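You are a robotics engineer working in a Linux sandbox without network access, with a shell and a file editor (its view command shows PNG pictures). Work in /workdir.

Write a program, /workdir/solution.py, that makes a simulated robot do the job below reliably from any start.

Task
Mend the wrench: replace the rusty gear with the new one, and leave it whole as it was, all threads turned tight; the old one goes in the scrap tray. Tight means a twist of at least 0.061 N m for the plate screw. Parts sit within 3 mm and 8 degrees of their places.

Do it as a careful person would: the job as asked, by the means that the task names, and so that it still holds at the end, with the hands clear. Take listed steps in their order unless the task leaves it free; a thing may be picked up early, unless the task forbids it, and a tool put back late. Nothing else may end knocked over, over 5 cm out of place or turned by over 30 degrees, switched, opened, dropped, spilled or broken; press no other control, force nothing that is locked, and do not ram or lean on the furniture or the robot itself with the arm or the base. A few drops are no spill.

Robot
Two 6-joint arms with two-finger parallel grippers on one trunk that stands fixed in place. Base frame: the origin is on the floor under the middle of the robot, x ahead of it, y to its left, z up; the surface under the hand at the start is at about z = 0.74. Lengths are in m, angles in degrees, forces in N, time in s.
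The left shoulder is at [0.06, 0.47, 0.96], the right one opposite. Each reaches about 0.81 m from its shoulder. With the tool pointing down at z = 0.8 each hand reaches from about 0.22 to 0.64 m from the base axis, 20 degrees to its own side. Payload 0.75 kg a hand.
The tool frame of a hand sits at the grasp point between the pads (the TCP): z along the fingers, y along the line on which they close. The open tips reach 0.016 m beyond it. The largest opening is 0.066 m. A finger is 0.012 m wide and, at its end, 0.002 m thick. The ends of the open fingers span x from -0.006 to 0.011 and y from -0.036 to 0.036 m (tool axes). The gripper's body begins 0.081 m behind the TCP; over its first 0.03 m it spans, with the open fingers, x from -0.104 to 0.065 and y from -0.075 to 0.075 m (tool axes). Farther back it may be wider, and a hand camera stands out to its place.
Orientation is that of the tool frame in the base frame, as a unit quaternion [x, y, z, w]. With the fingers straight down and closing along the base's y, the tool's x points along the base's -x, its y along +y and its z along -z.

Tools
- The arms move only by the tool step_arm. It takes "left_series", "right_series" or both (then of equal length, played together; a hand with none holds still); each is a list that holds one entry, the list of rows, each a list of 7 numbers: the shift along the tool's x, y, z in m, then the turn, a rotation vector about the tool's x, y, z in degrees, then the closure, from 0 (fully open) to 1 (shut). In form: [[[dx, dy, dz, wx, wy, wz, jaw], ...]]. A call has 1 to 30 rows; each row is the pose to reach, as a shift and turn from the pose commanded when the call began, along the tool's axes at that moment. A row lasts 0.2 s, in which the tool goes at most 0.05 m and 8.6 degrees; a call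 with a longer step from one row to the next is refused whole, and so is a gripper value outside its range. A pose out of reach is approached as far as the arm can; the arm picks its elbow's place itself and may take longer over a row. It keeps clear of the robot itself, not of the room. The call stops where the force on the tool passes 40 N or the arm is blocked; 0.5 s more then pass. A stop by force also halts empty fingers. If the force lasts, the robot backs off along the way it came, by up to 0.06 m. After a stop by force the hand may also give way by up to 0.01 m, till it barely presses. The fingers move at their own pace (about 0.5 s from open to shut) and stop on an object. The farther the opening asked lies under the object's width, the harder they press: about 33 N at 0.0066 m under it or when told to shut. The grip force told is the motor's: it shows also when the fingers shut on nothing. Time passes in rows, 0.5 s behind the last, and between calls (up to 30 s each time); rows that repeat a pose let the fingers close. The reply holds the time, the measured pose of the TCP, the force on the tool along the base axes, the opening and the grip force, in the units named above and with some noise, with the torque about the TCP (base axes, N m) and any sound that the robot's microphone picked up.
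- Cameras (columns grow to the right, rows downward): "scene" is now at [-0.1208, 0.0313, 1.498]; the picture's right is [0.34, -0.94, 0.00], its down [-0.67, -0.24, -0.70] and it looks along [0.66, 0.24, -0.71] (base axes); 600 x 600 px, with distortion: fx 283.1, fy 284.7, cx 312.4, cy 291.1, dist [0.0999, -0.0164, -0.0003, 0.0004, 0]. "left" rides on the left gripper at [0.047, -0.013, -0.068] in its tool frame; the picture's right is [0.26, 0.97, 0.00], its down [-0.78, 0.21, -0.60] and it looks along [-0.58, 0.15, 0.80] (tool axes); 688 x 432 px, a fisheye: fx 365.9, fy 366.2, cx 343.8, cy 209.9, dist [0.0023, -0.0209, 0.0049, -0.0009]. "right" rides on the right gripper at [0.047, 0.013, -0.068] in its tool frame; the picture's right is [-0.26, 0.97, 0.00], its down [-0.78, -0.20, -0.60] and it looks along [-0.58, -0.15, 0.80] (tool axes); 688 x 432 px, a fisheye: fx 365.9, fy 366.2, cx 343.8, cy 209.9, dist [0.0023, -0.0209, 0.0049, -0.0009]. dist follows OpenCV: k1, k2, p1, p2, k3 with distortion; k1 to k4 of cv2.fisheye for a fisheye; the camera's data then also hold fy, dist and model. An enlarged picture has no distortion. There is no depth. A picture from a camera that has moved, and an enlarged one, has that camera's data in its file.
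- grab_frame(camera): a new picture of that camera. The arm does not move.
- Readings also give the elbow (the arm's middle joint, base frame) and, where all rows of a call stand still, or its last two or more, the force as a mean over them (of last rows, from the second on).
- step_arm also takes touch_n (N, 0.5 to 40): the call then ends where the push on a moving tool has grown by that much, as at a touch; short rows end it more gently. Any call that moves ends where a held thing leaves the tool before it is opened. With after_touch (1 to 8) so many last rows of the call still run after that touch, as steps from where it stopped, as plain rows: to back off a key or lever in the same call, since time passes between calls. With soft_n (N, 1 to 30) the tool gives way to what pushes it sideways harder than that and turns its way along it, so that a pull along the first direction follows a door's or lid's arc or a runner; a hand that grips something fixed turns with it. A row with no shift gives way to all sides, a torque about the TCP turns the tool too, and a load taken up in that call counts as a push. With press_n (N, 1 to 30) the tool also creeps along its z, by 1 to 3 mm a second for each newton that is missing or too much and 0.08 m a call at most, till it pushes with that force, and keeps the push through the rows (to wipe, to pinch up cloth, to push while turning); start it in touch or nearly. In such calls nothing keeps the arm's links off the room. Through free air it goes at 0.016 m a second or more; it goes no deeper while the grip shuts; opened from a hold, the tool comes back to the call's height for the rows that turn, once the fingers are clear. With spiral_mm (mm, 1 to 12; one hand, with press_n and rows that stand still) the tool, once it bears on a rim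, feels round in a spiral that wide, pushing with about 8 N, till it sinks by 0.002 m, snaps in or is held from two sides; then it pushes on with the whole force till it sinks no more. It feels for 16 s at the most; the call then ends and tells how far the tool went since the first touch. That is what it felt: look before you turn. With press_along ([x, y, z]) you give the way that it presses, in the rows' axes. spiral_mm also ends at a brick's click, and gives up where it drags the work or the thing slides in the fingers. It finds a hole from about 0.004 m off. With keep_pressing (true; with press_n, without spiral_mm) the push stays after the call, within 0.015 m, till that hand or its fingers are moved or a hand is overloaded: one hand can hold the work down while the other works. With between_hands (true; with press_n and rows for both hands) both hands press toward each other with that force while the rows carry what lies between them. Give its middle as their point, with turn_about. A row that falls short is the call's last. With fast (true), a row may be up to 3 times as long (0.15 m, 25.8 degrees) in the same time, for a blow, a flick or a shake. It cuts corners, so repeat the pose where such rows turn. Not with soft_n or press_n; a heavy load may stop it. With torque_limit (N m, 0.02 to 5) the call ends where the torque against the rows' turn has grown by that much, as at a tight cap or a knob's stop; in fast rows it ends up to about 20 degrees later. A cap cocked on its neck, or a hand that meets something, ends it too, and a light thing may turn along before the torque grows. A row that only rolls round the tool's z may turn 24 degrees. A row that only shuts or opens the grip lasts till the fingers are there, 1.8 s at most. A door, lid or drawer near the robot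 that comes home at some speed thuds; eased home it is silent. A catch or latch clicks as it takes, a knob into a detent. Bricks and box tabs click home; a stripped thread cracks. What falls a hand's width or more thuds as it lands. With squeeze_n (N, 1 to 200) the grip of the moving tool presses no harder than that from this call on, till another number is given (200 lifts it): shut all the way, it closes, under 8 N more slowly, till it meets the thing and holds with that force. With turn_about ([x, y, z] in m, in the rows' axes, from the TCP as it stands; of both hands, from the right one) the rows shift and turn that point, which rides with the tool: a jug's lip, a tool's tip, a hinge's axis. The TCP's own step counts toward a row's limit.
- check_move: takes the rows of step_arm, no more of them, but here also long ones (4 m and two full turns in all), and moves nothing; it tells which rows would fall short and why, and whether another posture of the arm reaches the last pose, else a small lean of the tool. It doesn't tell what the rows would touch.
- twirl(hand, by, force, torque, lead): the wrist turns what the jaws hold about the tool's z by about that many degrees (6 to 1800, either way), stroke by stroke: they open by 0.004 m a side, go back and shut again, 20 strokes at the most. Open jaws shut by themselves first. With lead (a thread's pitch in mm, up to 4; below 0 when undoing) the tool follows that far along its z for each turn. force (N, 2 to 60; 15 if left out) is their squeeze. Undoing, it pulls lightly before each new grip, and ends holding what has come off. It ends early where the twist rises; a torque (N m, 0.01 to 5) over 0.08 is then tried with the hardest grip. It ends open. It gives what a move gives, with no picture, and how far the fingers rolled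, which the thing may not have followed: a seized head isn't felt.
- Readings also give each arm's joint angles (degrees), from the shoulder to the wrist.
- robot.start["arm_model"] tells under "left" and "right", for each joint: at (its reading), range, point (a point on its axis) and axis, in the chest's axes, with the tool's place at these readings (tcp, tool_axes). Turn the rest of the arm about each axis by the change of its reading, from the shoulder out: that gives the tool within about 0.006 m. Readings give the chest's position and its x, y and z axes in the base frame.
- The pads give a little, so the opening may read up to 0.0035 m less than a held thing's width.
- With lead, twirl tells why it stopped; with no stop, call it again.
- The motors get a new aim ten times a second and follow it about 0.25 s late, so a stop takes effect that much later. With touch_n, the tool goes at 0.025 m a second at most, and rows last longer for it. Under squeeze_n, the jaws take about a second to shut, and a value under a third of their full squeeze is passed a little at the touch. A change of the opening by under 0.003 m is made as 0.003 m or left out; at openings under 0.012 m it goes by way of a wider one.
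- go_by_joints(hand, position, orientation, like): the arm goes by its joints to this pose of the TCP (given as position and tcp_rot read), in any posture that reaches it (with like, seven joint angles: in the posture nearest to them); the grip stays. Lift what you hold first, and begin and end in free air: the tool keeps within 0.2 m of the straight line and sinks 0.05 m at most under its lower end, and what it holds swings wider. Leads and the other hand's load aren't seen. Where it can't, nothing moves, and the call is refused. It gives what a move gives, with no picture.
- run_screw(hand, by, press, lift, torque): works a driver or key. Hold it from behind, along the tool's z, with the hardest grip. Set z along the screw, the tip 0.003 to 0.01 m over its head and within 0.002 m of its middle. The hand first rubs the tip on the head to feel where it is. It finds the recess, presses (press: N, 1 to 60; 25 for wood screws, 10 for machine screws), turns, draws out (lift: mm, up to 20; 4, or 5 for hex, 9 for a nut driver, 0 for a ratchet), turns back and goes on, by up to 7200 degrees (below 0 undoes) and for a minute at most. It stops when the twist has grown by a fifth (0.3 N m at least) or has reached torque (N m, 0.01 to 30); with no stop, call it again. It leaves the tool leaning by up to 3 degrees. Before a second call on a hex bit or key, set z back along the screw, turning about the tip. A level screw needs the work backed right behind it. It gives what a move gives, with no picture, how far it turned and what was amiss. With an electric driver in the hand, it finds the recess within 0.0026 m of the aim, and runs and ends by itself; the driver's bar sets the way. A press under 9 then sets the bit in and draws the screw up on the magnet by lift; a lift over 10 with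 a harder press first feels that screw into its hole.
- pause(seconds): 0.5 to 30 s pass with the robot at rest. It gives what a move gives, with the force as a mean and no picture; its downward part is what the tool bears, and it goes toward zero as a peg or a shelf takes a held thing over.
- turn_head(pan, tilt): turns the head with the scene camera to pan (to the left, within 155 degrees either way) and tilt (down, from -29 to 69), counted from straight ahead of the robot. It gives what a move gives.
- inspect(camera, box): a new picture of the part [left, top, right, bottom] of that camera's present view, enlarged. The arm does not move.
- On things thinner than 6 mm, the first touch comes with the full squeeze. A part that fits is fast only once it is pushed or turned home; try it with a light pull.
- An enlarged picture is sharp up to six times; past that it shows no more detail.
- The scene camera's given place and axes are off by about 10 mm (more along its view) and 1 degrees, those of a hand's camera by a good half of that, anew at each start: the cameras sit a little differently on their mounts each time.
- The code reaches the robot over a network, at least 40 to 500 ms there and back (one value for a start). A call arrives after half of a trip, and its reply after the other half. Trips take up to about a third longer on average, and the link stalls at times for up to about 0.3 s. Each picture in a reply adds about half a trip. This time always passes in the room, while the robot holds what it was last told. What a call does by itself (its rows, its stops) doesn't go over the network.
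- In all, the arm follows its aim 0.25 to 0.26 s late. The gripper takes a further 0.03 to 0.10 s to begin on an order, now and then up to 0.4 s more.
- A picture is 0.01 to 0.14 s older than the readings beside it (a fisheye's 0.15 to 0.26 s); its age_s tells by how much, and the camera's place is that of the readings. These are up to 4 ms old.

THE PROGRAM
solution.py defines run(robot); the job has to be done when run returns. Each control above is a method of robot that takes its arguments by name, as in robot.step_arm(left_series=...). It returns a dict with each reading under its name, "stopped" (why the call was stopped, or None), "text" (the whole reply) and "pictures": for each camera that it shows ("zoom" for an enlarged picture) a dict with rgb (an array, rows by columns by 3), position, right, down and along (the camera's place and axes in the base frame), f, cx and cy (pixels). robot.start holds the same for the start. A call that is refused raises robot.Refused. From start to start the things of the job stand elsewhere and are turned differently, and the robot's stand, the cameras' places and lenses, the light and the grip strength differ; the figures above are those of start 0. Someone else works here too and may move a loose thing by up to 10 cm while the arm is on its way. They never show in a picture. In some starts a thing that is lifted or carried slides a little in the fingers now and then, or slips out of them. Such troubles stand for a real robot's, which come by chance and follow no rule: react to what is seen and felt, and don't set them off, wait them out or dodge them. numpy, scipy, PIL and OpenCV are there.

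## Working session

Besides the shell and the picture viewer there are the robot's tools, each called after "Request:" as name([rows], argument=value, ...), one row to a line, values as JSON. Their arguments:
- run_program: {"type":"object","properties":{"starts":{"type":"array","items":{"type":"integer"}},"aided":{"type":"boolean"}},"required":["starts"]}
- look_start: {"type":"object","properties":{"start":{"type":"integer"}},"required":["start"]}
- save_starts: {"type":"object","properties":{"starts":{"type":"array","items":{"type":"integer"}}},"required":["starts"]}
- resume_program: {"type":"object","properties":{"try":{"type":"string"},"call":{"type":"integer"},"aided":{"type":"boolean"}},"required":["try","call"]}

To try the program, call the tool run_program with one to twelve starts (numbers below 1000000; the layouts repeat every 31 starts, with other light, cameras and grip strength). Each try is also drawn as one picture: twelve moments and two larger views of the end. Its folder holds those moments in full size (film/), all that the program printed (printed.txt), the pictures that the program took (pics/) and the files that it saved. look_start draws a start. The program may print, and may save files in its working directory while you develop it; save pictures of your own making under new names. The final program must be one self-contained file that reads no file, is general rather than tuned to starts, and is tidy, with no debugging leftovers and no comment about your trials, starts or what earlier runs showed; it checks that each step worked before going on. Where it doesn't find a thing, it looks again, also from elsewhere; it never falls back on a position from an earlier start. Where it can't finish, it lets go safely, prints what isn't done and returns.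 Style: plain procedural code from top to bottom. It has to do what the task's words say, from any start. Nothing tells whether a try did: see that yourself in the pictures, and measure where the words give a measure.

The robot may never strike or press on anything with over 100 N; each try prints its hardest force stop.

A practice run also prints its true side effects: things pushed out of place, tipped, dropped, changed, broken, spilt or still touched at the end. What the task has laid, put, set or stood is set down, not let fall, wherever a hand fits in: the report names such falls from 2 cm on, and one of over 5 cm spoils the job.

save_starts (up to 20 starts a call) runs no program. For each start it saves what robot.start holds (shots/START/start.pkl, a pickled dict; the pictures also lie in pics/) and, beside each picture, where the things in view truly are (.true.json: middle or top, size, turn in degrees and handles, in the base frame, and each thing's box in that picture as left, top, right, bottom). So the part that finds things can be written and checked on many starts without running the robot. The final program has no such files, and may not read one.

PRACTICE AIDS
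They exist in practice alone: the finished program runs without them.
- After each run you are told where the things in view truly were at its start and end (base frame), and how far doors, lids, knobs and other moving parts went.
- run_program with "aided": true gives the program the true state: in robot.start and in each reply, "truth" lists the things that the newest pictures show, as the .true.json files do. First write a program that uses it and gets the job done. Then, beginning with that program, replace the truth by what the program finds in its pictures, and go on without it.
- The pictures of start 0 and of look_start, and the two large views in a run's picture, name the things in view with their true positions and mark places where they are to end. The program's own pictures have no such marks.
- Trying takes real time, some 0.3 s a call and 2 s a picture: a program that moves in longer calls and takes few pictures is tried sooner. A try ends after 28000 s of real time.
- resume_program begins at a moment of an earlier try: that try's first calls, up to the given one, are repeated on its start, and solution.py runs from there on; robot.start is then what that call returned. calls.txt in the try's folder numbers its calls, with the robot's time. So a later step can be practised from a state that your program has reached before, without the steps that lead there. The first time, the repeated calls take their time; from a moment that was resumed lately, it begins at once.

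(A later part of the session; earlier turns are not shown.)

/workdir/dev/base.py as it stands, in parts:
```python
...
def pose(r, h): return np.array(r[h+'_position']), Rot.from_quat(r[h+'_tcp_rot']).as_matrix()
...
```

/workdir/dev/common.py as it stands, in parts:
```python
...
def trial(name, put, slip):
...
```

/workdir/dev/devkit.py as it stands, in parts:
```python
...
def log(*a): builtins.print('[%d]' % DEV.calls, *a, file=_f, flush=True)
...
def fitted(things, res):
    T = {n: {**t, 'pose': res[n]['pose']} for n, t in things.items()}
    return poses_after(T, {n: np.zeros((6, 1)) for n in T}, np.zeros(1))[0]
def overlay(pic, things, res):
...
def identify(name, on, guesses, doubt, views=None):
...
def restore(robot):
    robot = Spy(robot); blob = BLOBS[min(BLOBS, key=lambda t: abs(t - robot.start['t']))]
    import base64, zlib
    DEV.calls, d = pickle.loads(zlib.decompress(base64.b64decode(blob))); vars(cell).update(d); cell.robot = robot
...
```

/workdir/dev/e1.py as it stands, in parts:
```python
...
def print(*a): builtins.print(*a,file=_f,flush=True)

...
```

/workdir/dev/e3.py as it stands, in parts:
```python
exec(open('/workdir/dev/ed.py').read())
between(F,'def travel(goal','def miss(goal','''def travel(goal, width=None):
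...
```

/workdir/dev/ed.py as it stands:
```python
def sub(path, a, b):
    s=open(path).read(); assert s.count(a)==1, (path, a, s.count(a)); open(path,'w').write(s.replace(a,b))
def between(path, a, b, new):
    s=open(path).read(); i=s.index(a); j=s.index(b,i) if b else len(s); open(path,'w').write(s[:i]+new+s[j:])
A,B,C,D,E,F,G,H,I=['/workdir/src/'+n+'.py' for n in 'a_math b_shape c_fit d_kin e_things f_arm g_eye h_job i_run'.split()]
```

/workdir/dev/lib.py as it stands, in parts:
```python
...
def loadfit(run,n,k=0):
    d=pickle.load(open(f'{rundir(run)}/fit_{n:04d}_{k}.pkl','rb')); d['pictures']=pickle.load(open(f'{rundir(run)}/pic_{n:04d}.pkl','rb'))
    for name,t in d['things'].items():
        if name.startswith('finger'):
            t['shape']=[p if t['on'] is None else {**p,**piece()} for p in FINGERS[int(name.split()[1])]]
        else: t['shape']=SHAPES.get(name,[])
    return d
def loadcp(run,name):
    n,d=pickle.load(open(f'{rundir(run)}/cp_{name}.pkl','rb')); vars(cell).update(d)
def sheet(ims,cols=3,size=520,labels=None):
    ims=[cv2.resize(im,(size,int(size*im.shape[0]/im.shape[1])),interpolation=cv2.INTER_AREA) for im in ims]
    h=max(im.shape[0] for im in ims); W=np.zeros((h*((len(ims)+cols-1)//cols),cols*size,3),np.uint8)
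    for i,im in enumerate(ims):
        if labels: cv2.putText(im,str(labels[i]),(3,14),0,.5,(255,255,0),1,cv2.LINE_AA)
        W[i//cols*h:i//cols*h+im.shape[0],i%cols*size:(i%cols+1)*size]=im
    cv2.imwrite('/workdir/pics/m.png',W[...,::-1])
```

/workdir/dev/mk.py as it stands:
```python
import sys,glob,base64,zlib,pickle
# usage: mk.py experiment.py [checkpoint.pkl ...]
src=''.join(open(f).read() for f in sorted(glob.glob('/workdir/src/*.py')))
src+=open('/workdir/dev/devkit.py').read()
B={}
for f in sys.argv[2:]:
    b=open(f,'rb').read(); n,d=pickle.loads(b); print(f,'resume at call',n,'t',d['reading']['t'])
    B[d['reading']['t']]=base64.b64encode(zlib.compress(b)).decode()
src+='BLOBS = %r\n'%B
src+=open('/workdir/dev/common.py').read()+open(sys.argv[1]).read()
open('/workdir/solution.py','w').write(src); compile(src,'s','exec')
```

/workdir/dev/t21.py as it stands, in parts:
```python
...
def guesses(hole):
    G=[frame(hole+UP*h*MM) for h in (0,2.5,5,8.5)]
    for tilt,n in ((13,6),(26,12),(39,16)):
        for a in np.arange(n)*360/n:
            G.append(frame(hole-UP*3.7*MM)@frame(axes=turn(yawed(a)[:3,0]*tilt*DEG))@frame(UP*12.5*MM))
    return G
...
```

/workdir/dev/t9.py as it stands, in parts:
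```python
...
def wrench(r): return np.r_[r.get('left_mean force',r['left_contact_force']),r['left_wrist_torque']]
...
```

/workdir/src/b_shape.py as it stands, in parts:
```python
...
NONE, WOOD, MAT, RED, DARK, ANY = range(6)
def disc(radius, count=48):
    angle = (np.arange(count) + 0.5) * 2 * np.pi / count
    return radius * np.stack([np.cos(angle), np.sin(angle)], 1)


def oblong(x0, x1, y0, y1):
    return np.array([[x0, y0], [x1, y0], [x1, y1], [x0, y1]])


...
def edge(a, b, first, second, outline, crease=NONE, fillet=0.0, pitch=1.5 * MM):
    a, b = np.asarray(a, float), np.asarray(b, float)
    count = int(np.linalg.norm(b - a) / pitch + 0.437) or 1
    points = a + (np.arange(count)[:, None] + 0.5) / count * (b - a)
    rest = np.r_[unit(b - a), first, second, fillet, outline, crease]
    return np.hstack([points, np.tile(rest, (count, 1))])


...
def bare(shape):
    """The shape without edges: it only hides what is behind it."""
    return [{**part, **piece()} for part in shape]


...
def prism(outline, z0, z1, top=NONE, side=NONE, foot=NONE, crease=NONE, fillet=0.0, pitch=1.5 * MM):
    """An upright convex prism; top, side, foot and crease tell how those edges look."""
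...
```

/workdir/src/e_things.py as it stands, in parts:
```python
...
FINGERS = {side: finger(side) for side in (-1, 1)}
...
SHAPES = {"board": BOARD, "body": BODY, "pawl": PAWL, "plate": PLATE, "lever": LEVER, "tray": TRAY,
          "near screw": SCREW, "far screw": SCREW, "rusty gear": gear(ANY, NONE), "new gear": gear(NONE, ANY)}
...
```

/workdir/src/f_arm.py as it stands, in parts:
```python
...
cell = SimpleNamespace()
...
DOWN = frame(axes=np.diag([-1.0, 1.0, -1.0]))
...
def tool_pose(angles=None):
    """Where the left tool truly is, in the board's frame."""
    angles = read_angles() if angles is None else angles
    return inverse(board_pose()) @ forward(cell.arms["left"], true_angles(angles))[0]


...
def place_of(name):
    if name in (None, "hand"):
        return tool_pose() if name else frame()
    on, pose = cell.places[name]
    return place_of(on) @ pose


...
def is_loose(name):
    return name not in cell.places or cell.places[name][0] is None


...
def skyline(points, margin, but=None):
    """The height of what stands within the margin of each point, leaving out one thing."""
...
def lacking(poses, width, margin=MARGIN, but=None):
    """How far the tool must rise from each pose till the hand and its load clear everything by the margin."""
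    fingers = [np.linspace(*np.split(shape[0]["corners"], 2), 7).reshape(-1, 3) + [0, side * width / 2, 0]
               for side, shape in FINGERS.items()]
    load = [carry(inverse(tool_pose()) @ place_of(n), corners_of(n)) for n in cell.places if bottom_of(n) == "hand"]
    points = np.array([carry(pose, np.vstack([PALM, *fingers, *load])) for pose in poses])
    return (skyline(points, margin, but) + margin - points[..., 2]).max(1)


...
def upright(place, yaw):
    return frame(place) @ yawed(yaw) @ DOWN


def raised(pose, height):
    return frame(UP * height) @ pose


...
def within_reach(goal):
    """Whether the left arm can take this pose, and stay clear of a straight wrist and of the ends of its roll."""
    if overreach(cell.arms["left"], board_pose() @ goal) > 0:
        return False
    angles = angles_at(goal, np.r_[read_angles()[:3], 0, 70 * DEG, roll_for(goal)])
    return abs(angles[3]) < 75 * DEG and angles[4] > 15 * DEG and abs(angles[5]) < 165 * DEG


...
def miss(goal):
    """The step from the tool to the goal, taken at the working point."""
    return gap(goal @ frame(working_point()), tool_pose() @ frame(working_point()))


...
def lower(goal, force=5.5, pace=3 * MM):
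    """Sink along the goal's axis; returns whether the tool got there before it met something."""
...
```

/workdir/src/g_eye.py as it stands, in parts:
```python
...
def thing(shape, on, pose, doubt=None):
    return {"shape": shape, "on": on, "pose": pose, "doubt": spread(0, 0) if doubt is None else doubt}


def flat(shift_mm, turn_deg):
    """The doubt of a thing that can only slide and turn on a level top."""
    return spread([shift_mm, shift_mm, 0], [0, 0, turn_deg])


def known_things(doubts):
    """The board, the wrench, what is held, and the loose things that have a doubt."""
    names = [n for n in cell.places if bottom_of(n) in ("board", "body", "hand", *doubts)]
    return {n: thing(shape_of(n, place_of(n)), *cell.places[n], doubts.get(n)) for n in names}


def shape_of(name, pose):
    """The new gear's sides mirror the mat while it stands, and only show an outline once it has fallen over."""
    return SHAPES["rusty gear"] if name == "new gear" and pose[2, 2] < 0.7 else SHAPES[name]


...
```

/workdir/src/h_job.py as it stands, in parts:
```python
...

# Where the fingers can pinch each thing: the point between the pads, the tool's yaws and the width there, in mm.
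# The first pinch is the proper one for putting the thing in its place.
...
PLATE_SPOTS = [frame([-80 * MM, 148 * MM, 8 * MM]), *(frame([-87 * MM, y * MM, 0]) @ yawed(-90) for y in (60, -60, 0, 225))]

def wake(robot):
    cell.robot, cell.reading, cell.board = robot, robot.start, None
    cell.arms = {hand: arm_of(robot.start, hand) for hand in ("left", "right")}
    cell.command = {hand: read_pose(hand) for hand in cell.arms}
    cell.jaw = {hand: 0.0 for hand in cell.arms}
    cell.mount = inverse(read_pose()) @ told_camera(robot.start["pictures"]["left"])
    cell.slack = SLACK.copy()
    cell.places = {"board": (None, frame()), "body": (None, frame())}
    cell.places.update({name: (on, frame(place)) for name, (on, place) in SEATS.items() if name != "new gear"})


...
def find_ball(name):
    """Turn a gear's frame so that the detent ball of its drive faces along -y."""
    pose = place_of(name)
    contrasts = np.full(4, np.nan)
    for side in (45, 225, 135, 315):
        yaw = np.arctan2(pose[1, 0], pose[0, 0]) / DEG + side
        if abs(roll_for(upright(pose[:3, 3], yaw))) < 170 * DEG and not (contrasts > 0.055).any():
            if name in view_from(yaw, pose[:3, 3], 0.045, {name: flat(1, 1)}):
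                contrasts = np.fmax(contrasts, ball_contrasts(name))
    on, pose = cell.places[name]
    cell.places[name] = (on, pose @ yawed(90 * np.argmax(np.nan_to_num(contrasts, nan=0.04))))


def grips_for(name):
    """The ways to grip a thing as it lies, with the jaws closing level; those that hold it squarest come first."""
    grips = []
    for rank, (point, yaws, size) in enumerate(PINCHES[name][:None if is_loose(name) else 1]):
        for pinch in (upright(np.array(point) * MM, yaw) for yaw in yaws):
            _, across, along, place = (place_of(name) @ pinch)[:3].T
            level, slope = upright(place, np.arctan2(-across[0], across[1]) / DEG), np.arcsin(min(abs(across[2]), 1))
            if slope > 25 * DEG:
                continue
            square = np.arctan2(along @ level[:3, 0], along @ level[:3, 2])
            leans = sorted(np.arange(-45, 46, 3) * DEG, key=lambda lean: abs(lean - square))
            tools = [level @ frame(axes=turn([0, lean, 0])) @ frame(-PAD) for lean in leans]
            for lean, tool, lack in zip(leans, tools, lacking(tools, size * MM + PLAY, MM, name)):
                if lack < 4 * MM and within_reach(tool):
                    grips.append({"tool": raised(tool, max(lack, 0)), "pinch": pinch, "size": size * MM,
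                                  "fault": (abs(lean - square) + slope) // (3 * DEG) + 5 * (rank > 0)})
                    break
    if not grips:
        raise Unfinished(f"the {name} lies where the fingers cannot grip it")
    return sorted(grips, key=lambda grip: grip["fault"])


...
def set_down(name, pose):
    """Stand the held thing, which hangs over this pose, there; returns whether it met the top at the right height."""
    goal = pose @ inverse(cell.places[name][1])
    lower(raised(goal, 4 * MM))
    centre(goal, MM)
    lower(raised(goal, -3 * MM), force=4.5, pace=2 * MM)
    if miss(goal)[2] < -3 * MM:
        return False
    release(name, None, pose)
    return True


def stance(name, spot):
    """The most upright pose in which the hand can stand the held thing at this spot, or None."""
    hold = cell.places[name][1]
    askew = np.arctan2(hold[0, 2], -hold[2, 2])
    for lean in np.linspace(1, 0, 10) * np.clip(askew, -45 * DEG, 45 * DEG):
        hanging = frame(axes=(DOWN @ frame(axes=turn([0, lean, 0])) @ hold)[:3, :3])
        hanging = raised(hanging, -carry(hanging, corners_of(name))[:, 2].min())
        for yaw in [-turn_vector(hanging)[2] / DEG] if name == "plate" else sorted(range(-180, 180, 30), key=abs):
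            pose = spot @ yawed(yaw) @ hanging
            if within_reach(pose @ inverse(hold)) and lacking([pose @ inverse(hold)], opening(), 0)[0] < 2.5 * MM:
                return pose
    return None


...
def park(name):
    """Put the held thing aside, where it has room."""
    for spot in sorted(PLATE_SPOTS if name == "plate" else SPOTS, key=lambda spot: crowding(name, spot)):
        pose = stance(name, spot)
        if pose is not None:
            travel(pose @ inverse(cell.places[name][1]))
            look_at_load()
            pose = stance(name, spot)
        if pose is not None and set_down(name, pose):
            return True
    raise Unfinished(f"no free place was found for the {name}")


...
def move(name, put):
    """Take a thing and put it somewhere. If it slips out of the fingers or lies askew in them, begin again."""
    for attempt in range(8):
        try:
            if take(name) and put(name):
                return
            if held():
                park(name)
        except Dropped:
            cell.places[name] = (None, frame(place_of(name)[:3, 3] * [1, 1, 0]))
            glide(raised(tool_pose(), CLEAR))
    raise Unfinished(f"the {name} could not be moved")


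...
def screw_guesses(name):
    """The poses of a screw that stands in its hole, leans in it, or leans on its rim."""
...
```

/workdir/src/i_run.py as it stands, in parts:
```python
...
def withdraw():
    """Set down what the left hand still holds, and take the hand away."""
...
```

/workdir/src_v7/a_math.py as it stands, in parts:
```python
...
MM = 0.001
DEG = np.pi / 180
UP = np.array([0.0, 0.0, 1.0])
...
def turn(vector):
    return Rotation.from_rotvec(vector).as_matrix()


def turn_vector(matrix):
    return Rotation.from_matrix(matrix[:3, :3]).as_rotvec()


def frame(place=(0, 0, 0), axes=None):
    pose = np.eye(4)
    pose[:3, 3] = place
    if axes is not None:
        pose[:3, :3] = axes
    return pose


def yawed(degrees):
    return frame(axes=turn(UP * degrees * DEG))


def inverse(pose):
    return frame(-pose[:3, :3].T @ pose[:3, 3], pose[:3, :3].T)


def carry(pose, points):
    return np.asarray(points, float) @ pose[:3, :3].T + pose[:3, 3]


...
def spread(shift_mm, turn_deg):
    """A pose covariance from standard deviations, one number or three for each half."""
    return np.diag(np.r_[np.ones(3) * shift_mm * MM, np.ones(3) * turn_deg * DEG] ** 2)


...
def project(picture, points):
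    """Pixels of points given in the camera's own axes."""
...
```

```bash
cd /workdir; python3 dev/sm.py 035_start3
```

```text
 =survey t38.1
 [26]take(lever) tray?<84,223;35%> tray<75,215;90%> NEW<-91,-46;91%> [52]pull_off() POP [77]park(lever) [78]SLIP lever [ 3. 24. 77.] [80]take(lever) tray<75,215;88%> NEW<-91,-46;90%> lever?<2.1,36;0%> lever<-1.7,64;78%> !take [110]park(lever) hand<-4.9,-4.9,-113,113> hand<-8.3,2.7,-114,114> hand<-5.3,5.5,-123,128> [127]release(lever) [130]take(lever) tray<75,215;88%> NEW<-91,-46;89%> lever?<1.1,99;9%> lever?<38,97;22%> lever?<-0.3,97;9%> lever<18,103;76%> !take [167]park(lever) hand<-5.0,-5.3,-107,107> hand<-5.0,-5.3,-108,108> hand<-5.8,-2.0,-102,101> [184]release(lever) [187]take(lever) tray<75,215;78%> NEW<-91,-46;92%> lever?<-1.5,100;3%> lever?<-1.5,114;29%> lever?<-1.9,101;3%> lever?<-2.7,114;33%> lever?<-0.5,101;0%> lever?<-1.1,112;26%> lever<3.6,117,7.3,109,17,-104;90%> !take [225]park(lever) STOP[slip] [227]take(lever) tray<75,215;86%> NEW<-91,-46;91%> lever?<-6.2,111;6%> lever?<-8.0,118;33%> lever?<-5.9,111;6%> lever?<-8.5,118;34%> lever?<-7.2,116;19%> lever?<-7.5,116;29%> lever<-14,115,7.1,-116,-35,-123;93%> !take [265]park(lever) hand<3.6,-16,0.1,-59> hand<3.5,-16,0.3,-58> hand<3.5,-16,0.3,-59> [286]release(lever) [289]take(lever) tray<75,215;88%> NEW<-91,-46;91%> lever<-5.0,98;64%> !take [318]park(lever) hand<-2.9,-20,0.1,0.4> [332]release(lever) [336]take(lever) tray<75,215;88%> NEW<-91,-46;91%> lever<-2.4,100;82%> [365]park(lever) hand<-1.4,-19,0.1,-0.2> [376]release(lever) =lever_park_380 t607.0
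 [380]take(lever) tray<75,215;89%> NEW<-91,-46;90%> lever<0.2,100;82%> [410]seat(lever) [411]SLIP lever [ 3. 44. 74.] [413]take(lever) tray<75,215;85%> NEW<-91,-46;91%> lever?<0.5,24;0%> lever? lever?<0.5,24;0%> lever? lever?<0.5,24;0%> lever? lever?<-15,-1.1,8.5,-82,58,-55;0%> lever?<0.5,24;0%> lever? lever?<0.5,24;0%> lever<-6.5,78;84%> !take [463]park(lever) hand<-4.3,-4.7,-110,109> hand<-3.0,-6.2,-105,107> hand<-7.7,0.3,-108,108> [481]release(lever) [484]take(lever) tray<75,215;88%> NEW<-91,-46;90%> lever?<0.0,100;0%> lever?<10,90;25%> lever?<0.0,100;0%> lever?<11,88;33%> lever?<0.0,100;0%> lever?<11,88;34%> lever<17,92,7.3,33,-86,15;88%> !take [522]park(lever) hand<3.3,-17,87,-0.1> hand<4.2,-15,105,4.5> [540]release(lever) [544]take(lever) tray<75,215;77%> NEW<-91,-46;92%> lever?<2.1,98;28%> lever? lever?<5.3,99;48%> lever<-0.2,100;79%> [580]seat(lever) hand<-1.9,-18,-0.8,0.6> F17 F18 SNAP F20 [609]release(lever) =lever_seat_618 t992.4
 [618]take(lever) tray<75,215;84%> NEW<-91,-46;90%> [639]pull_off() POP [667]park(lever) [668]SLIP lever [-1. -3. 73.] [670]take(lever) tray<75,215;79%> NEW<-91,-46;91%> lever?<0.6,12;0%> lever? lever?<0.6,12;0%> lever? lever?<0.6,12;0%> lever? lever?<-22,-32,38,-35,89,-1.7;53%> lever?<0.6,12;0%> lever?<-12,-44;0%> lever?<0.6,12;0%> lever?<-19,-33;57%> lever?<0.6,12;0%> lever?<-16,-17;0%> lever<-15,-47,44,-117,-49,-126;93%> !take [729]park(lever) hand<-8.7,-15,0.3,45> hand<-2.4,-12,2.9,50> !set_down hand<-2.4,-12,2.9,50> hand<-6.6,-15,1.6,53> hand<-10,-9.7,1.9,46> !set_down hand<-1.9,-11,3.0,51> hand<-6.0,-14,2.0,53> hand<-9.2,-16,2.9,42> [788]take(lever) tray<75,215;76%> NEW<-91,-46;90%> lever?<-20,170;0%> lever<-52,157;84%> tray<75,215;79%> NEW<-91,-46;90%> lever?<-52,157;0%> lever? lever?<-52,157;0%> lever? lever?<-52,157;0%> lever?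 lever?<-0.1,-29,32,0.0,0.0,-30;0%> lever?<-52,157;0%> lever? lever?<-52,157;0%> lever<-1.7,111;83%> [859]park(lever) hand<-2.0,-20,-0.2,0.1> [875]release(lever) =lever_park_878 t1431.8
 [878]take(lever) tray<75,215;85%> NEW<-91,-46;90%> lever<-0.2,99;82%> [910]seat(lever) [911]SLIP lever [ 0. 28. 66.] [913]take(lever) tray<75,215;86%> NEW<-91,-46;89%> lever?<1.2,7.5;0%> lever? lever?<1.2,7.5;0%> lever? lever?<1.2,7.5;0%> lever? lever?<2.8,-6.5,7.3,-79,41,-48;0%> lever?<1.2,7.5;0%> lever?<-28,97;31%> lever?<1.2,7.5;0%> lever?<-18,82;30%> lever?<1.2,7.5;0%> lever?<-28,97;29%> lever<-22,101,7.4,31,-85,14;92%> !take [969]park(lever) hand<3.6,-16,88,-0.2> hand<4.4,-18,-88,0.2> hand<4.0,-13,121,5.5> [989]release(lever) [994]take(lever) tray<75,215;76%> NEW<-91,-46;93%> lever?<2.0,100;31%> lever? lever?<4.9,101;47%> lever<-2.2,103;80%> [1027]seat(lever) hand<-1.6,-19,-0.0,-0.2> F17 F18 SNAP F19 [1053]release(lever) =lever_seat_1062 t1736.1
 [1062]take(lever) tray<75,215;86%> NEW<-91,-46;90%> [1087]pull_off() POP [1114]park(lever) [1115]SLIP lever [ 1. 15. 73.] [1117]take(lever) tray<75,215;79%> NEW<-91,-46;92%> lever?<0.2,29;0%> lever? lever?<0.2,29;0%> lever? lever?<0.2,29;0%> lever? lever?<6.1,7.5,8.1,-34,-117,109;0%> lever?<0.2,29;0%> lever?<39,-7.8;20%> lever?<0.2,29;0%> lever?<35,-34;30%> lever?<0.2,29;0%> lever?<32,-34;40%> lever<27,-34,7.5,115,-1.4,114;84%> [1159]Traceback (most recent call last):
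```

```bash
cd /workdir; cat > dev/lg.sh <<'E'
awk -v a=$2 -v b=$3 '{n=substr($1,2)+0} n>=a && n<=b' /workdir/runs/$1/log.txt | grep -a -v -E "body on None|>> (stance|patches|socket|grips)|<< patches" | sed -E 's/lag \[[^]]*\] //; s/ T \[[^]]*\]//; s/ sd \[.*//; s/cam \[[^]]*\]//; s/ +/ /g; s/ t [0-9.]+//; s/array//g; s/np.float64//g' | cut -c1-${4:-150}
E
sh dev/lg.sh 035_start3 709 788 | grep -v -E "stance|socket"
```

```text
[709] follow miss [0.3 0.1 0.5] tool [-18.69 -49.24 109.53 0.2 0.24 89.9 ] F [-8.3, 12.9, 0.1] w 0.066 0.1
[712] fit 0.1s board 92%/234 body 95%/153 pawl 91%/86 plate 96%/347 rusty gear 81%/100 near screw 43%/111 far screw 75%/110
[712] identify lever False 1 guesses 0.0s [0] [-0.] [ 0.64 11.87 0. 0. 0. 0. ] 0%/0
[712] identify lever False 2 guesses 0.0s [0 1] [-0. -0.] [-15.89 -16.87 0. 0. 0. 22.62] 0%/0
[712] identify lever True 30 guesses 3.9s [11 13 19 10] [144. 141. 141. 139.] [ -14.84 -47.2 44.06 -117.32 -49.28 -125.84] 93%/270
[712] << make_out True
[712] << grips_for [(([ -21., -41., 47., 18., -41., -156.]), 31, (27.0)), (([-18., -40., 50., 18., -41., 24.]), 31, (27.0))]
[714] follow miss [0.2 0.1 1.4] tool [ -21.04 -40.9 85.78 18.44 -41.12 -156.5 ] F [4.8, -11.9, -4.4] w 0.0429 0.1
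[717] fit 0.1s board 98%/210 body 97%/82 pawl 85%/98 plate 97%/309 lever 83%/124 rusty gear 92%/81 near screw 78%/28 far screw 76%/117
[717] lever on None [ -3.24 -42.27 43.92 108.74 0.02 -101.9 ]
[718] steer miss [ 1.1 -2. -24.6] tool [ -22.36 -38.93 71.57 17.99 -41.08 -158.5 ] F [0.47, -0.3, 2.64] w 0.0429 0.0
[719] steer miss [ -0.1 0.2 -12.6] tool [ -21.25 -40.95 59.6 17.47 -41.38 -157.8 ] F [0.48, 0.15, 2.71] w 0.0429 0.0
[720] steer miss [-0.2 0. -6.4] tool [ -21.16 -40.82 53.41 17.49 -41.39 -157.8 ] F [0.63, 0.2, 3.27] w 0.0429 0.1
[721] steer miss [-0.2 -0.1 -3.2] tool [ -21.13 -40.72 50.23 17.48 -41.46 -157.8 ] F [0.07, 0.12, 3.46] w 0.0429 0.1
[722] steer miss [-0.1 0.1 -0.6] tool [ -21.25 -40.95 47.62 17.51 -41.49 -157.6 ] F [1.33, -1.74, 2.73] w 0.0429 0.1
[723] steer miss [ 0.4 -0.9 1. ] tool [ -21.75 -39.89 45.95 17.42 -41.39 -158. ] F [1.35, -2.58, 1.85] w 0.0429 0.1
[724] set_jaws tool [ -21.72 -41.28 46.01 17.11 -41.58 -158.1 ] F [1.89, -2.84, 1.42] w 0.0294 29.7
[724] >> draw_off lever True 
[725] steer miss [ 0.3 -0.1 24.6] tool [ -22.04 -41.29 53.42 17.21 -41.54 -157.8 ] F [3.45, -7.53, -5.38] w 0.0294 29.3
[726] steer miss [ 0.3 0.2 17. ] tool [ -22.04 -41.52 61.12 17.17 -41.51 -158.1 ] F [4.13, -9.2, -5.77] w 0.0294 30.4
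[727] steer miss [0.1 0.4 8.3] tool [ -21.83 -41.64 69.69 17.08 -41.66 -158. ] F [4.79, -10.95, -5.31] w 0.0294 30.1
[728] steer miss [ 0.2 -0. 0.5] tool [ -21.95 -41.29 77.49 17.12 -41.63 -158. ] F [5.24, -10.79, -4.68] w 0.0294 30.4
[729] steer miss [ 0.6 -0.8 -0.3] tool [ -22.36 -40.49 78.39 17.3 -41.55 -158.3 ] F [3.55, -6.94, -5.36] w 0.0294 29.9
[729] << draw_off True
[729] << take False
[729] >> park lever 
[730] follow miss [ 0.2 -0.5 -1. ] tool [ -22.58 -40. 90.15 17.3 -41.53 -158.4 ] F [3.5, -7.2, -5.9] w 0.0294 29.8
[732] follow miss [-0.5 0.8 -2.1] tool [ 0.56 89. 46.61 22.12 -38.26 31.1 ] F [-3.8, 6.3, 3.4] w 0.0294 29.9
[735] fit 0.1s board 78%/173 body 70%/14 plate 97%/39 lever 7%/91
[735] lever on hand [ -8.73 9.11 -15.15 0.28 44.53 0.39]
[738] fit 0.2s board 91%/148 body 70%/14 plate 100%/39 lever 59%/89
[738] lever on hand [ -2.38 9.78 -11.78 2.94 50.34 -4.91]
[738] >> set_down lever 
[739] steer miss [ -0.7 5.1 -17.4] tool [ -0.11 83.53 35.72 20.29 -37.65 30.3 ] F [-0.65, 1.22, 2.8] w 0.0294 30.3
[740] steer miss [ 1.9 3.8 -9.9] tool [ -2.79 84.8 28.13 19.51 -37.29 28.8 ] F [-0.2, -1.64, 2.7] w 0.0294 30.0
[741] steer miss [ 0.3 -0.5 -5.2] tool [ -1.24 89.04 23.44 19.08 -37.21 27.7 ] F [0.4, -1.85, 2.57] w 0.0294 29.7
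[742] steer miss [ 0.9 -1.1 -0.9] tool [ -1.82 89.69 19.18 18.12 -36.64 26.5 ] F [-0.13, -1.89, 1.86] w 0.0294 30.0
[743] steer miss [-0.2 -0.3 0.3] tool [ -0.97 89.01 18.01 16.98 -36.48 24.8 ] F [0.43, -4.36, 3.56] w 0.0294 30.6
[744] steer miss [-0.7 -0. -6.6] tool [ -0.55 88.77 18.03 16. -36.39 23.8 ] F [-0.62, -3.95, 6.97] w 0.0294 29.6
[744] << set_down False
[745] follow miss [-1.1 -1.1 -1.7] tool [ 0.65 89.8 44.04 16.22 -36.28 23.8 ] F [4.3, -6.5, -5.7] w 0.0294 30.3
[747] follow miss [-2.5 0.2 2.5] tool [ -73.31 -149.98 29.09 0.2 -15.23 -0. ] F [-6.5, 16.7, 2.1] w 0.0294 29.8
[750] fit 0.1s board 81%/103 lever 0%/90
[750] lever on hand [ -2.38 9.78 -11.78 2.94 50.34 -4.91]
[753] fit 0.3s board 81%/102 lever 19%/82
[753] lever on hand [ -6.6 9.69 -14.51 1.63 52.56 -2.74]
[756] fit 0.3s board 81%/102 lever 24%/78
[756] lever on hand [-10.05 9.74 -9.71 1.89 45.57 -2.53]
[756] >> set_down lever 
[757] steer miss [-1.8 2. -6.4] tool [ -74.05 -151.75 26.24 -0.13 -15.3 -0.2 ] F [-1.56, 5.02, 2.81] w 0.0294 29.7
[758] steer miss [ 0.2 -0.5 -1.6] tool [ -75.87 -149.42 21.31 0.8 -14.69 -0.1 ] F [-5.18, 12.8, 2.46] w 0.0294 30.0
[759] steer miss [-0.4 0.7 -1.3] tool [ -75.32 -150.56 21.03 0.43 -14.8 -0.2 ] F [2.83, -5.47, 4.14] w 0.0294 29.8
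[760] steer miss [-0.6 0.9 -1.2] tool [ -75.19 -150.71 20.94 0.27 -14.95 -0.3 ] F [5.43, -11.65, 5.52] w 0.0294 30.0
[761] steer miss [-0.7 1. -5.2] tool [ -75.1 -150.89 20.93 0.21 -14.97 -0.3 ] F [4.79, -11.47, 5.52] w 0.0294 29.7
[762] steer miss [-0.7 1.2 -5.2] tool [ -75.1 -151.03 20.94 0.17 -14.98 -0.3 ] F [5.1, -11.41, 5.0] w 0.0294 30.0
[763] steer miss [-0.1 0.5 -5.3] tool [ -75.6 -150.33 21.04 0.42 -14.88 -0. ] F [-2.63, 8.53, 3.56] w 0.0294 30.4
[764] steer miss [-0.1 0.4 -8.3] tool [ -75.57 -150.26 21.04 0.45 -14.9 0. ] F [0.82, -0.51, 4.59] w 0.0294 30.0
[764] << set_down False
[765] follow miss [ 1.2 -2.5 0.8] tool [ -76.76 -147.88 31.03 1.12 -14.7 -0.1 ] F [5.6, -12.5, -4.6] w 0.0294 29.9
[767] follow miss [ 3.3 0.1 -4.7] tool [-24.09 160.31 36.52 -0.69 -15.64 0.5 ] F [4.2, -6.9, -4.9] w 0.0282 29.5
[770] fit 0.1s board 75%/182 body 20%/4 lever 6%/83
[770] lever on hand [ -1.95 9.79 -11.44 2.99 50.53 -5. ]
[773] fit 0.2s board 76%/180 body 25%/5 lever 17%/76
[773] lever on hand [ -5.97 9.72 -14.15 2. 53.25 -3.49]
[776] fit 0.2s board 75%/182 body 20%/4 lever 25%/75
[776] lever on hand [ -9.18 9.76 -15.98 2.91 42.37 -4.04]
[776] >> set_down lever 
[777] steer miss [ 0.8 0.2 -12.7] tool [-21.81 160.28 32.64 -1.07 -16.05 0.2 ] F [-3.43, 2.11, 3.13] w 0.0279 30.2
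[778] steer miss [-0.2 0.5 -5.3] tool [-20.71 159.96 25.24 -0.95 -15.98 0.3 ] F [-5.0, 3.74, 3.16] w 0.0279 30.0
[779] steer miss [-1.7 1.8 -3.4] tool [-19.15 158.6 23.3 -0.67 -15.57 0.7 ] F [-5.81, 3.9, 2.47] w 0.0279 30.0
[780] steer miss [-1.1 0.5 -1.7] tool [-19.65 159.81 21.61 -0.2 -15.31 0.4 ] F [-5.47, 3.76, 4.18] w 0.0279 30.3
[781] steer miss [-1.1 0.4 -1.7] tool [-19.64 159.82 21.61 -0.19 -15.33 0.4 ] F [-4.4, 3.43, 5.49] w 0.0279 30.5
[782] steer miss [-1.4 0.5 -1.8] tool [-19.4 159.7 21.65 -0.13 -15.13 -0.2 ] F [-4.61, 3.42, 8.46] w 0.0279 30.1
[783] steer miss [-1.5 0.6 -5.8] tool [-19.26 159.66 21.63 -0.37 -14.95 0.1 ] F [-2.15, 1.09, 8.66] w 0.0279 29.9
[784] steer miss [-1.5 0.6 -5.8] tool [-19.26 159.66 21.63 -0.37 -14.95 0.1 ] F [-1.24, 1.03, 6.57] w 0.0279 30.1
[785] steer miss [-1.5 0.6 -5.8] tool [-19.26 159.66 21.63 -0.37 -14.95 0.1 ] F [1.19, -0.18, 6.2] w 0.0279 30.3
[786] steer miss [-1.5 0.6 -5.8] tool [-19.23 159.66 21.65 -0.36 -15. 0.1 ] F [3.27, -1.33, 5.47] w 0.0279 29.5
[788] follow miss [ 2.4 0.1 -3.7] tool [-23.02 159.78 92.07 -0.55 -14.32 -0. ] F [1.1, -0.8, -4.0] w 0.0042 30.7
[788] >> take lever 
[788] >> find tray {'sides': 1}
[788] >> make_out tray 1 
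```

```bash
cd /workdir; cat > dev/e4.py <<'EOF'
exec(open('/workdir/dev/ed.py').read())
between(H,"# Where the fingers can pinch","def wake",'''def pinches(point, yaws, width, fault):
    """Ways to pinch a thing: the pose of the pads on it, its width there, and how poor a hold that is."""
    return [(upright(np.array(point) * MM, yaw), width * MM, fault) for yaw in yaws]


def spots(places, yaw=0):
    return [frame([x * MM, y * MM, 0]) @ yawed(yaw) for x, y in places]


GEARS = ("rusty gear", "new gear")
PAD, PLAY = np.array([2, 0, 11]) * MM, 12 * MM
PINCHES = {"lever": [*pinches([0, 0, 7.5], [90], 12.8, 0), *pinches([0, 0, 7.5], [-90, 60, -60, 120, -120], 12.8, 5),
                     *pinches([0, -9, 7], [0, 180], 30.5, 5),
                     *((yawed(yaw) @ frame(UP * 6.5 * MM, turn([tilt * DEG, 0, 0])), 12.5 * MM, 50)
                       for yaw in (-90, 90) for tilt in (-90, 90))],
           "plate": pinches([0, 0, 11], [-90], 34.2, 0) + pinches([0, 0, 11], range(-60, 270, 30), 34.2, 5),
           **dict.fromkeys(GEARS, pinches([0, 0, 43], range(-90, 270, 90), 18.6, 0) + pinches([0, 0, 11], range(0, 360, 10), 43, 5))}
# Where things may be put aside. The plate's screws hang free if it lies on the two rails, or over the board's edge.
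SPOTS = {"lever": spots([(-70, -70), (-65, -105), (-65, -140), (-75, 40), (0, 100)]),
         "plate": [frame(np.array([-80, 148, 8]) * MM), *spots([(-87, 60), (-87, -60), (-87, 0), (-87, 225)], -90)],
         **dict.fromkeys(GEARS, spots([(0, 100), (-75, 55), (60, 100), (-10, 170), (-75, -70)]))}
# How high over its seat a part first meets the wrench.
ENTRIES = {"lever": 10 * MM, "plate": 27 * MM, "new gear": 22 * MM}


''')
between(H,"    for rank, (point, yaws, size)","    if not grips:",'''    for pinch, size, fault in PINCHES[name]:
        _, across, along, place = (place_of(name) @ pinch)[:3].T
        level, slope = upright(place, np.arctan2(-across[0], across[1]) / DEG), np.arcsin(min(abs(across[2]), 1))
        if slope > 25 * DEG or fault and not is_loose(name):
            continue
        square = np.arctan2(along @ level[:3, 0], along @ level[:3, 2])
        leans = sorted(np.arange(-45, 46, 3) * DEG, key=lambda lean: abs(lean - square))
        tools = [level @ frame(axes=turn([0, lean, 0])) @ frame(-PAD) for lean in leans]
        for lean, tool, lack in zip(leans, tools, lacking(tools, size + PLAY, MM, name)):
            if lack < 4 * MM and within_reach(tool):
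                grips.append({"tool": raised(tool, max(lack, 0)), "pinch": pinch, "size": size,
                              "fault": fault + (abs(lean - square) + slope) // (3 * DEG)})
                break
''')
sub(H,'''    lower(raised(goal, -3 * MM), force=4.5, pace=2 * MM)
    if miss(goal)[2] < -3 * MM:''','''    lower(raised(goal, -5 * MM), force=4.5, pace=2 * MM)
    if miss(goal)[2] < -7 * MM:''')
sub(H,'''    askew = np.arctan2(hold[0, 2], -hold[2, 2])
''','''    askew = np.arctan2(hold[0, 2], -hold[2, 2])
    yaws = turn_vector(tool_pose() @ DOWN)[2] / DEG + sorted(range(-180, 180, 30), key=abs)
''')
sub(H,'''if name == "plate" else sorted(range(-180, 180, 30), key=abs):''','''if name == "plate" else yaws:''')
sub(H,'''sorted(PLATE_SPOTS if name == "plate" else SPOTS, key''','''sorted(SPOTS[name], key''')
sub(H,"    for attempt in range(8):\n        try:","    for _ in range(12):\n        try:")
sub(F,"skyline(points, margin, but) + margin","skyline(points, 0.75 * margin, but) + margin")
sub(H,'''    yaws = turn_vector(tool_pose() @ DOWN)[2] / DEG + sorted(''','''    yaws = heading(tool_pose()) + np.array(sorted(''')
sub(H,"range(-180, 180, 30), key=abs)\n","range(-180, 180, 30), key=abs))\n")
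sub(H,"[-turn_vector(hanging)[2] / DEG]","[-heading(hanging)]")
sub(H,"np.arctan2(pose[1, 0], pose[0, 0]) / DEG + side","heading(pose) + side")
sub(H,"np.arctan2(-across[0], across[1]) / DEG), np","heading(place_of(name) @ pinch)), np")
sub(A,'''def inverse(pose):''','''def heading(pose):
    """The yaw of a pose, going by its y axis, in degrees."""
    return np.arctan2(-pose[0, 1], pose[1, 1]) / DEG


def inverse(pose):''')
EOF
python3 dev/e4.py; cat > dev/x26.py <<'E'
ENTRIES['rusty gear']=22*MM
def run(robot):
    restore(robot)
    for name,T in (('rusty gear',(('park',-15),('seat',75),('park',30),('scrap',75))),('new gear',(('seat',20),('park',45),('seat',90)))):
        for put,slip in T:
            if not trial(name,put,slip): return withdraw()
    for put,slip in (('seat',40),('park',-25),('seat',150),('park',60)):
        if not trial('plate',put,slip): break
    withdraw()
E
python3 dev/mk.py dev/x26.py runs/034_start9/cp_plate.pkl
```

```text
runs/034_start9/cp_plate.pkl resume at call 362 t 591.2
```

```bash
cd /workdir; python3 dev/mk.py dev/x26.py runs/032_start39/cp_plate.pkl
```

```text
runs/032_start39/cp_plate.pkl resume at call 323 t 589.6
```

Request:
resume_program(try="032_start39", call=323)

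```text
start 39: the program ran to its end; ended at 2834 s after 1284 calls; force stops 0; side effects: none; picture: runs/036_start39/film.png
truly, at the start (base frame, m): gear middle [0.277, 0.077, 0.779], turned -113.0 degrees; ratchet cover plate middle [0.365, 0.07, 0.786], turned -90.0 degrees; plate screw middle [0.353, 0.038, 0.78], turned -90.0 degrees; plate screw middle [0.377, 0.038, 0.78], turned -90.0 degrees; red reversing lever middle [0.365, 0.05, 0.791], turned -90.0 degrees; rusty gear middle [0.365, 0.088, 0.785], turned -90.0 degrees; scrap tray top [0.44, 0.303, 0.756], turned -90.0 degrees; yellow t-handle hex key middle [0.42, -0.277, 0.811], turned -90.0 degrees; wrench body middle [0.365, -0.031, 0.766], turned -90.0 degrees; blue work board middle [0.4, 0.018, 0.767], turned -90.0 degrees; scrap tray middle [0.44, 0.303, 0.766], turned -90.0 degrees; wrench leaflet middle [0.726, 0.123, 0.873], turned -83.0 degrees
truly, at the end (base frame, m): ratchet pawl middle [0.364, 0.06, 0.776], turned -90.0 degrees; gear middle [0.364, 0.089, 0.785], turned -89.0 degrees; ratchet cover plate middle [0.364, 0.071, 0.786], turned -92.0 degrees; plate screw middle [0.35, 0.038, 0.789], turned 44.0 degrees; plate screw middle [0.373, 0.035, 0.787], turned 140.0 degrees; red reversing lever middle [0.356, 0.187, 0.758], turned 179.0 degrees; rusty gear middle [0.44, 0.329, 0.774], turned 96.0 degrees; scrap tray top [0.44, 0.304, 0.756], turned -90.0 degrees; yellow t-handle hex key middle [0.42, -0.277, 0.811], turned -90.0 degrees; scrap tray middle [0.44, 0.304, 0.766], turned -90.0 degrees
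FAILED plate park -25 1603 Unfinished('the plate lies where the fingers cannot grip it')
```

```bash
cd /workdir; python3 dev/sm.py 036_start39 | sed -E 's/ tray<[^>]*>//g; s/ [A-Za-z]+\?(<[^>]*>)?/?/g'
```

```text
 [323]take(OLD)????? NEW<-88,-11;100%> [360]SLIP OLD [ 1. -2. 26.] [367]park(OLD) hand<-0.4,-53,-0.1,-0.4> hand<0.1,-62,-0.8,-1.4> [382]release(OLD) =rusty_park_385 t694.0
 [385]take(OLD) NEW<-88,-11;97%> OLD<61,100;79%> [418]seat(OLD) [419]SLIP OLD [ 6. 34. 27.] [421]take(OLD) NEW<-88,-11;98%>?? OLD<24,70,28,-52,102,35;96%> !take [480]park(OLD) hand<40,-19,113,0.2> [493]release(OLD) [496]take(OLD) NEW<-88,-11;98%> OLD<53,94;72%> NEW<-88,-11;98%> OLD<-2.1,2.0,5.8,-5.0,0.0,46;90%> NEW<-88,-11;97%>?? OLD<127,28,0.1,-0.0,-0.1,44;79%> [619]seat(OLD) hand<-2.4,-52,-0.0,-0.3> [643]release(OLD) =rusty_seat_651 t1158.6
 [651]take(OLD)?????? NEW<-88,-11;99%> [691]park(OLD) [692]SLIP OLD [19. 35. 42.] [694]take(OLD) NEW<-88,-11;100%> OLD<15,23,28,0.1,-0.0,-89;79%> [734]park(OLD) hand<-1.5,-53,0.0,-0.4> [750]release(OLD) =rusty_park_753 t1333.9
 [753]take(OLD) NEW<-88,-11;98%> OLD<62,99;78%> [785]scrap(OLD) [786]SLIP OLD [ 70. 180.  40.] [788]take(OLD) NEW<-88,-11;99%>?????? =rusty_scrap_897 t1608.8
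 [897]take(NEW) NEW<-88,-11;94%> [909]find_ball(NEW) [937]seat(NEW) [938]SLIP NEW [-63.  -6.  41.] [940]take(NEW) NEW<-68,-4.8;91%> [952]find_ball(NEW) [981]seat(NEW) hand<-1.7,-53,0.4,0.1> [1009]release(NEW) =new_seat_1017 t1796.2
 [1017]take(NEW) [1043]park(NEW) [1044]SLIP NEW [24. 41. 42.] [1046]take(NEW)??? NEW<42,79,28,-37,106,25;90%> !take [1084]park(NEW) [1100]release(NEW) [1103]take(NEW) NEW<53,98;87%> [1116]find_ball(NEW) [1151]park(NEW) hand<-2.3,-54,0.6,0.4> [1162]release(NEW) =new_park_1165 t2036.2
 [1165]take(NEW) NEW<61,99;90%> [1179]find_ball(NEW) [1212]seat(NEW) [1213]SLIP NEW [-0. 24. 28.] [1215]take(NEW)??????????????? NEW<171,101,28,67,-107,-73;90%> !take [1309]park(NEW) hand<43,-13,64,-65> [1320]release(NEW) [1323]take(NEW) NEW<72,92;91%> [1336]find_ball(NEW) [1359]seat(NEW) hand<-1.1,-51,-0.1,-0.3> [1387]release(NEW) =new_seat_1395 t2445.9
 [1395]take(plate) plate<-80,147;66%> [1420]seat(plate) [1421]SLIP plate [-64. 109.  24.] [1423]take(plate)?????? plate<-62,114,9.0,7.8,0.1,-0.2;73%> [1458]seat(plate) hand<-1.2,-20,-1.2,-1.0> [1490]release(plate) =plate_seat_1498 t2617.6
 [1498]take(plate) near<8.9,-2.4,-0.2;77%> far<9.0,-3.5,0.9;77%> uuuu. near<8.9,-1.1,-0.9;75%> far<9.0,-0.2,-1.4;76%>?? [1585]SLIP plate [-0.  0. 56.] [1587]take(plate)??? plate<-4.5,-4.0;69%> [1603]Traceback (most recent call last):
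```

```bash
cd /workdir; grep -a "identify tray" runs/036_start39/log.txt | sed -E 's/guesses [0-9.]+s \[[^]]*\] \[[^]]*\]//; s/ +/ /g' | awk '/False/||NR<9' | cut -c1-110; python3 - <<'E'
import re,glob,numpy as np,collections
S=collections.defaultdict(list)
for f in glob.glob('runs/03[4-9]*/log.txt'):
    for l in open(f,errors='ignore'):
        m=re.match(r'\[(\d+)\] identify (.*) (True|False) (\d+) guesses.* (\d+)%/(\d+)',l)
        if m and (m[3]=='True' or int(m[5])>42): S[m[2],int(m[4])>20,m[3]].append((int(m[6]),int(m[5])))
for k,v in sorted(S.items()): print(k,len(v),'fewest',sorted(v)[:5],'poorest',sorted(v,key=lambda x:x[1])[:4])
E
```

```text
[328] identify tray True 1 [ 75.24 215.21 0.27 -0.16 0.3 -179.96] 87%/124
[390] identify tray True 1 [ 75.55 215.34 0.2 -0.33 0.23 -179.87] 89%/121
[425] identify tray True 1 [ 75.37 215.3 0.29 -0.4 0.29 -179.86] 80%/117
[502] identify tray True 1 [ 75.26 215.25 0.35 -0.41 0.29 -179.88] 70%/111
[522] identify tray True 1 [ 75.35 215.36 0.28 -0.38 0.09 -179.91] 60%/123
[552] identify tray True 1 [ 75.35 215.28 0.35 -0.5 0.13 -179.83] 75%/119
[655] identify tray False 1 [ 75.33 215.32 0.33 -0.41 0.05 -179.89] 54%/117
[655] identify tray False 2 [ 75.35 215.47 0. -0. -0. -179.95] 54%/117
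[659] identify tray False 1 [ 74.98 215.27 0.61 0.08 -0.04 179.92] 56%/102
[659] identify tray False 2 [ 75.03 221.74 0. 0. 0. 179.86] 45%/94
[663] identify tray False 1 [ 75.24 215.19 0.46 -0.43 0.07 -179.99] 55%/111
[663] identify tray False 2 [ 85.25 215.27 0. 0. 0. 179.96] 23%/106
[1565] identify tray False 1 [ 75.27 215.87 0.48 -0.58 -0.07 -179.86] 55%/124
[1565] identify tray False 2 [ 82.92 194.74 0. 0. 0. 89.78] 17%/112
('far screw', True, 'True') 12 fewest [(157, 77), (158, 71), (158, 73), (158, 74), (159, 74)] poorest [(169, 71), (158, 71), (165, 72), (158, 73)]
('lever', False, 'False') 3 fewest [(35, 57), (137, 48), (142, 47)] poorest [(142, 47), (137, 48), (35, 57)]
('lever', False, 'True') 13 fewest [(128, 76), (128, 78), (130, 83), (133, 84), (133, 84)] poorest [(150, 64), (128, 76), (128, 78), (134, 79)]
('lever', True, 'False') 1 fewest [(246, 53)] poorest [(246, 53)]
('lever', True, 'True') 6 fewest [(243, 84), (261, 93), (263, 92), (266, 88), (267, 90)] poorest [(243, 84), (266, 88), (267, 90), (263, 92)]
('near screw', True, 'True') 12 fewest [(154, 72), (155, 65), (155, 66), (156, 63), (158, 68)] poorest [(156, 63), (155, 65), (160, 66), (162, 66)]
('new gear', False, 'False') 1 fewest [(183, 51)] poorest [(183, 51)]
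('new gear', False, 'True') 43 fewest [(181, 82), (183, 98), (184, 83), (186, 98), (186, 99)] poorest [(181, 82), (184, 83), (374, 83), (188, 86)]
('new gear', True, 'True') 2 fewest [(233, 90), (307, 90)] poorest [(233, 90), (307, 90)]
('pawl', False, 'True') 12 fewest [(169, 87), (171, 88), (171, 91), (171, 94), (171, 97)] poorest [(176, 85), (174, 86), (169, 87), (171, 88)]
('plate', False, 'True') 4 fewest [(46, 69), (494, 66), (495, 72), (496, 65)] poorest [(496, 65), (494, 66), (46, 69), (495, 72)]
('plate', True, 'True') 1 fewest [(914, 73)] poorest [(914, 73)]
('rusty gear', False, 'True') 3 fewest [(144, 72), (144, 79), (149, 78)] poorest [(144, 72), (149, 78), (144, 79)]
('rusty gear', True, 'True') 4 fewest [(40, 90), (304, 96), (313, 79), (349, 79)] poorest [(313, 79), (349, 79), (40, 90), (304, 96)]
('tray', False, 'False') 6 fewest [(94, 45), (102, 56), (111, 55), (117, 54), (117, 54)] poorest [(94, 45), (117, 54), (117, 54), (111, 55)]
('tray', False, 'True') 54 fewest [(111, 70), (114, 64), (114, 87), (115, 68), (115, 86)] poorest [(123, 60), (114, 64), (119, 68), (117, 68)]
```

```bash
cd /workdir; cat >> dev/lib.py <<'E'
def loadview(run,n):
    d=loadfit(run,n); P=fitted(d['things'],d['result'])
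    return [{**p,'eye':P['camera'],'fingers':[(bare(FINGERS[s]),P[f'finger {s}']) for s in (-1,1)]} for p in d['pictures']]
def draw(view,name):
    th={n:{**t,'shape':bare(t['shape'])} for n,t in known_things({}).items() if name not in (n,t['on'])}; th['camera']=thing([],None,view['eye'])
    for i,(s,p) in enumerate(view['fingers']): th[i]=thing(s,None,p)
    th[name]=thing(shape_of(name,place_of(name)),*cell.places[name])
    return overlay(view,th,th)
E
grep -a -E "identify (near screw|plate)" runs/034_start9/log.txt | cut -c1-40 | head -4; cat > dev/t62.py <<'E'
exec(open('/workdir/dev/lib.py').read())
ims=[]
loadcp('032_start39','plate')
def tray(look): return [prism(np.vstack([disc(10 * MM, 16)[4 * i:4 * i + 4] + corner for i, corner in enumerate(oblong(40, -40, 47.5, -47.5) * MM)]), 0, 28 * MM, top=look, foot=look, fillet=MM, pitch=3 * MM)]
for n in (655,659):
    v=loadview('036_start39',n)[-1]
    for look in (WOOD,ANY,RED):
        SHAPES['tray']=tray(look); cell.places['tray']=(None,frame([.0753,.2153,0])); identify('tray',None,[place_of('tray')],flat(2,3),[v])
    ims.append(draw(v,'tray'))
loadcp('034_start9','lever')
V=[loadview('034_start9',n)[-1] for n in (88,92)]
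identify('near screw','plate',screw_guesses('near screw')[:1],spread(.8,4),V)
for v in V:
    im=draw(v,'near screw'); u=project(v,carry(inverse(v['eye']),place_of('near screw')[:3,3])).astype(int); ims.append(im[max(u[1]-80,0):u[1]+80,max(u[0]-80,0):u[0]+80])
loadcp('034_start9','gear')
V=[loadview('034_start9',n)[-1] for n in (507,511)]
identify('plate',None,[place_of('plate')],spread([2,2,.3],[.5,.5,3]),V); ims+=[draw(v,'plate') for v in V]
sheet(ims,3,430)
E
python3 dev/t62.py
```

```text
[92] identify near screw True 50 guesses
[318] identify near screw True 50 guesse
[511] identify plate True 1 guesses 0.1s
[568] identify near screw True 50 guesse
identify tray True 1 guesses 0.0s [0] [70.] [ 75.41 215.22   0.     0.     0.     0.11] 100%/117
identify tray True 1 guesses 0.0s [0] [70.] [ 75.34 215.24   0.     0.     0.     0.1 ] 100%/117
identify tray False 1 guesses 0.0s [0] [17.] [ 75.35 215.47   0.     0.     0.     0.05] 54%/117
identify tray True 1 guesses 0.0s [0] [61.] [ 75.18 214.97   0.     0.     0.     0.28] 100%/102
identify tray True 1 guesses 0.0s [0] [61.] [ 75.18 214.99   0.     0.     0.     0.26] 100%/102
identify tray True 1 guesses 0.0s [0] [23.] [ 75.05 215.19   0.     0.     0.     0.04] 62%/102
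identify near screw True 1 guesses 0.1s [0] [35.] [-12.18 -49.75   4.09  -0.15  -0.2   -0.52] 62%/156
identify plate True 1 guesses 0.2s [0] [128.] [-86.08 224.24   0.23  -0.05   0.13 -90.24] 65%/496
```

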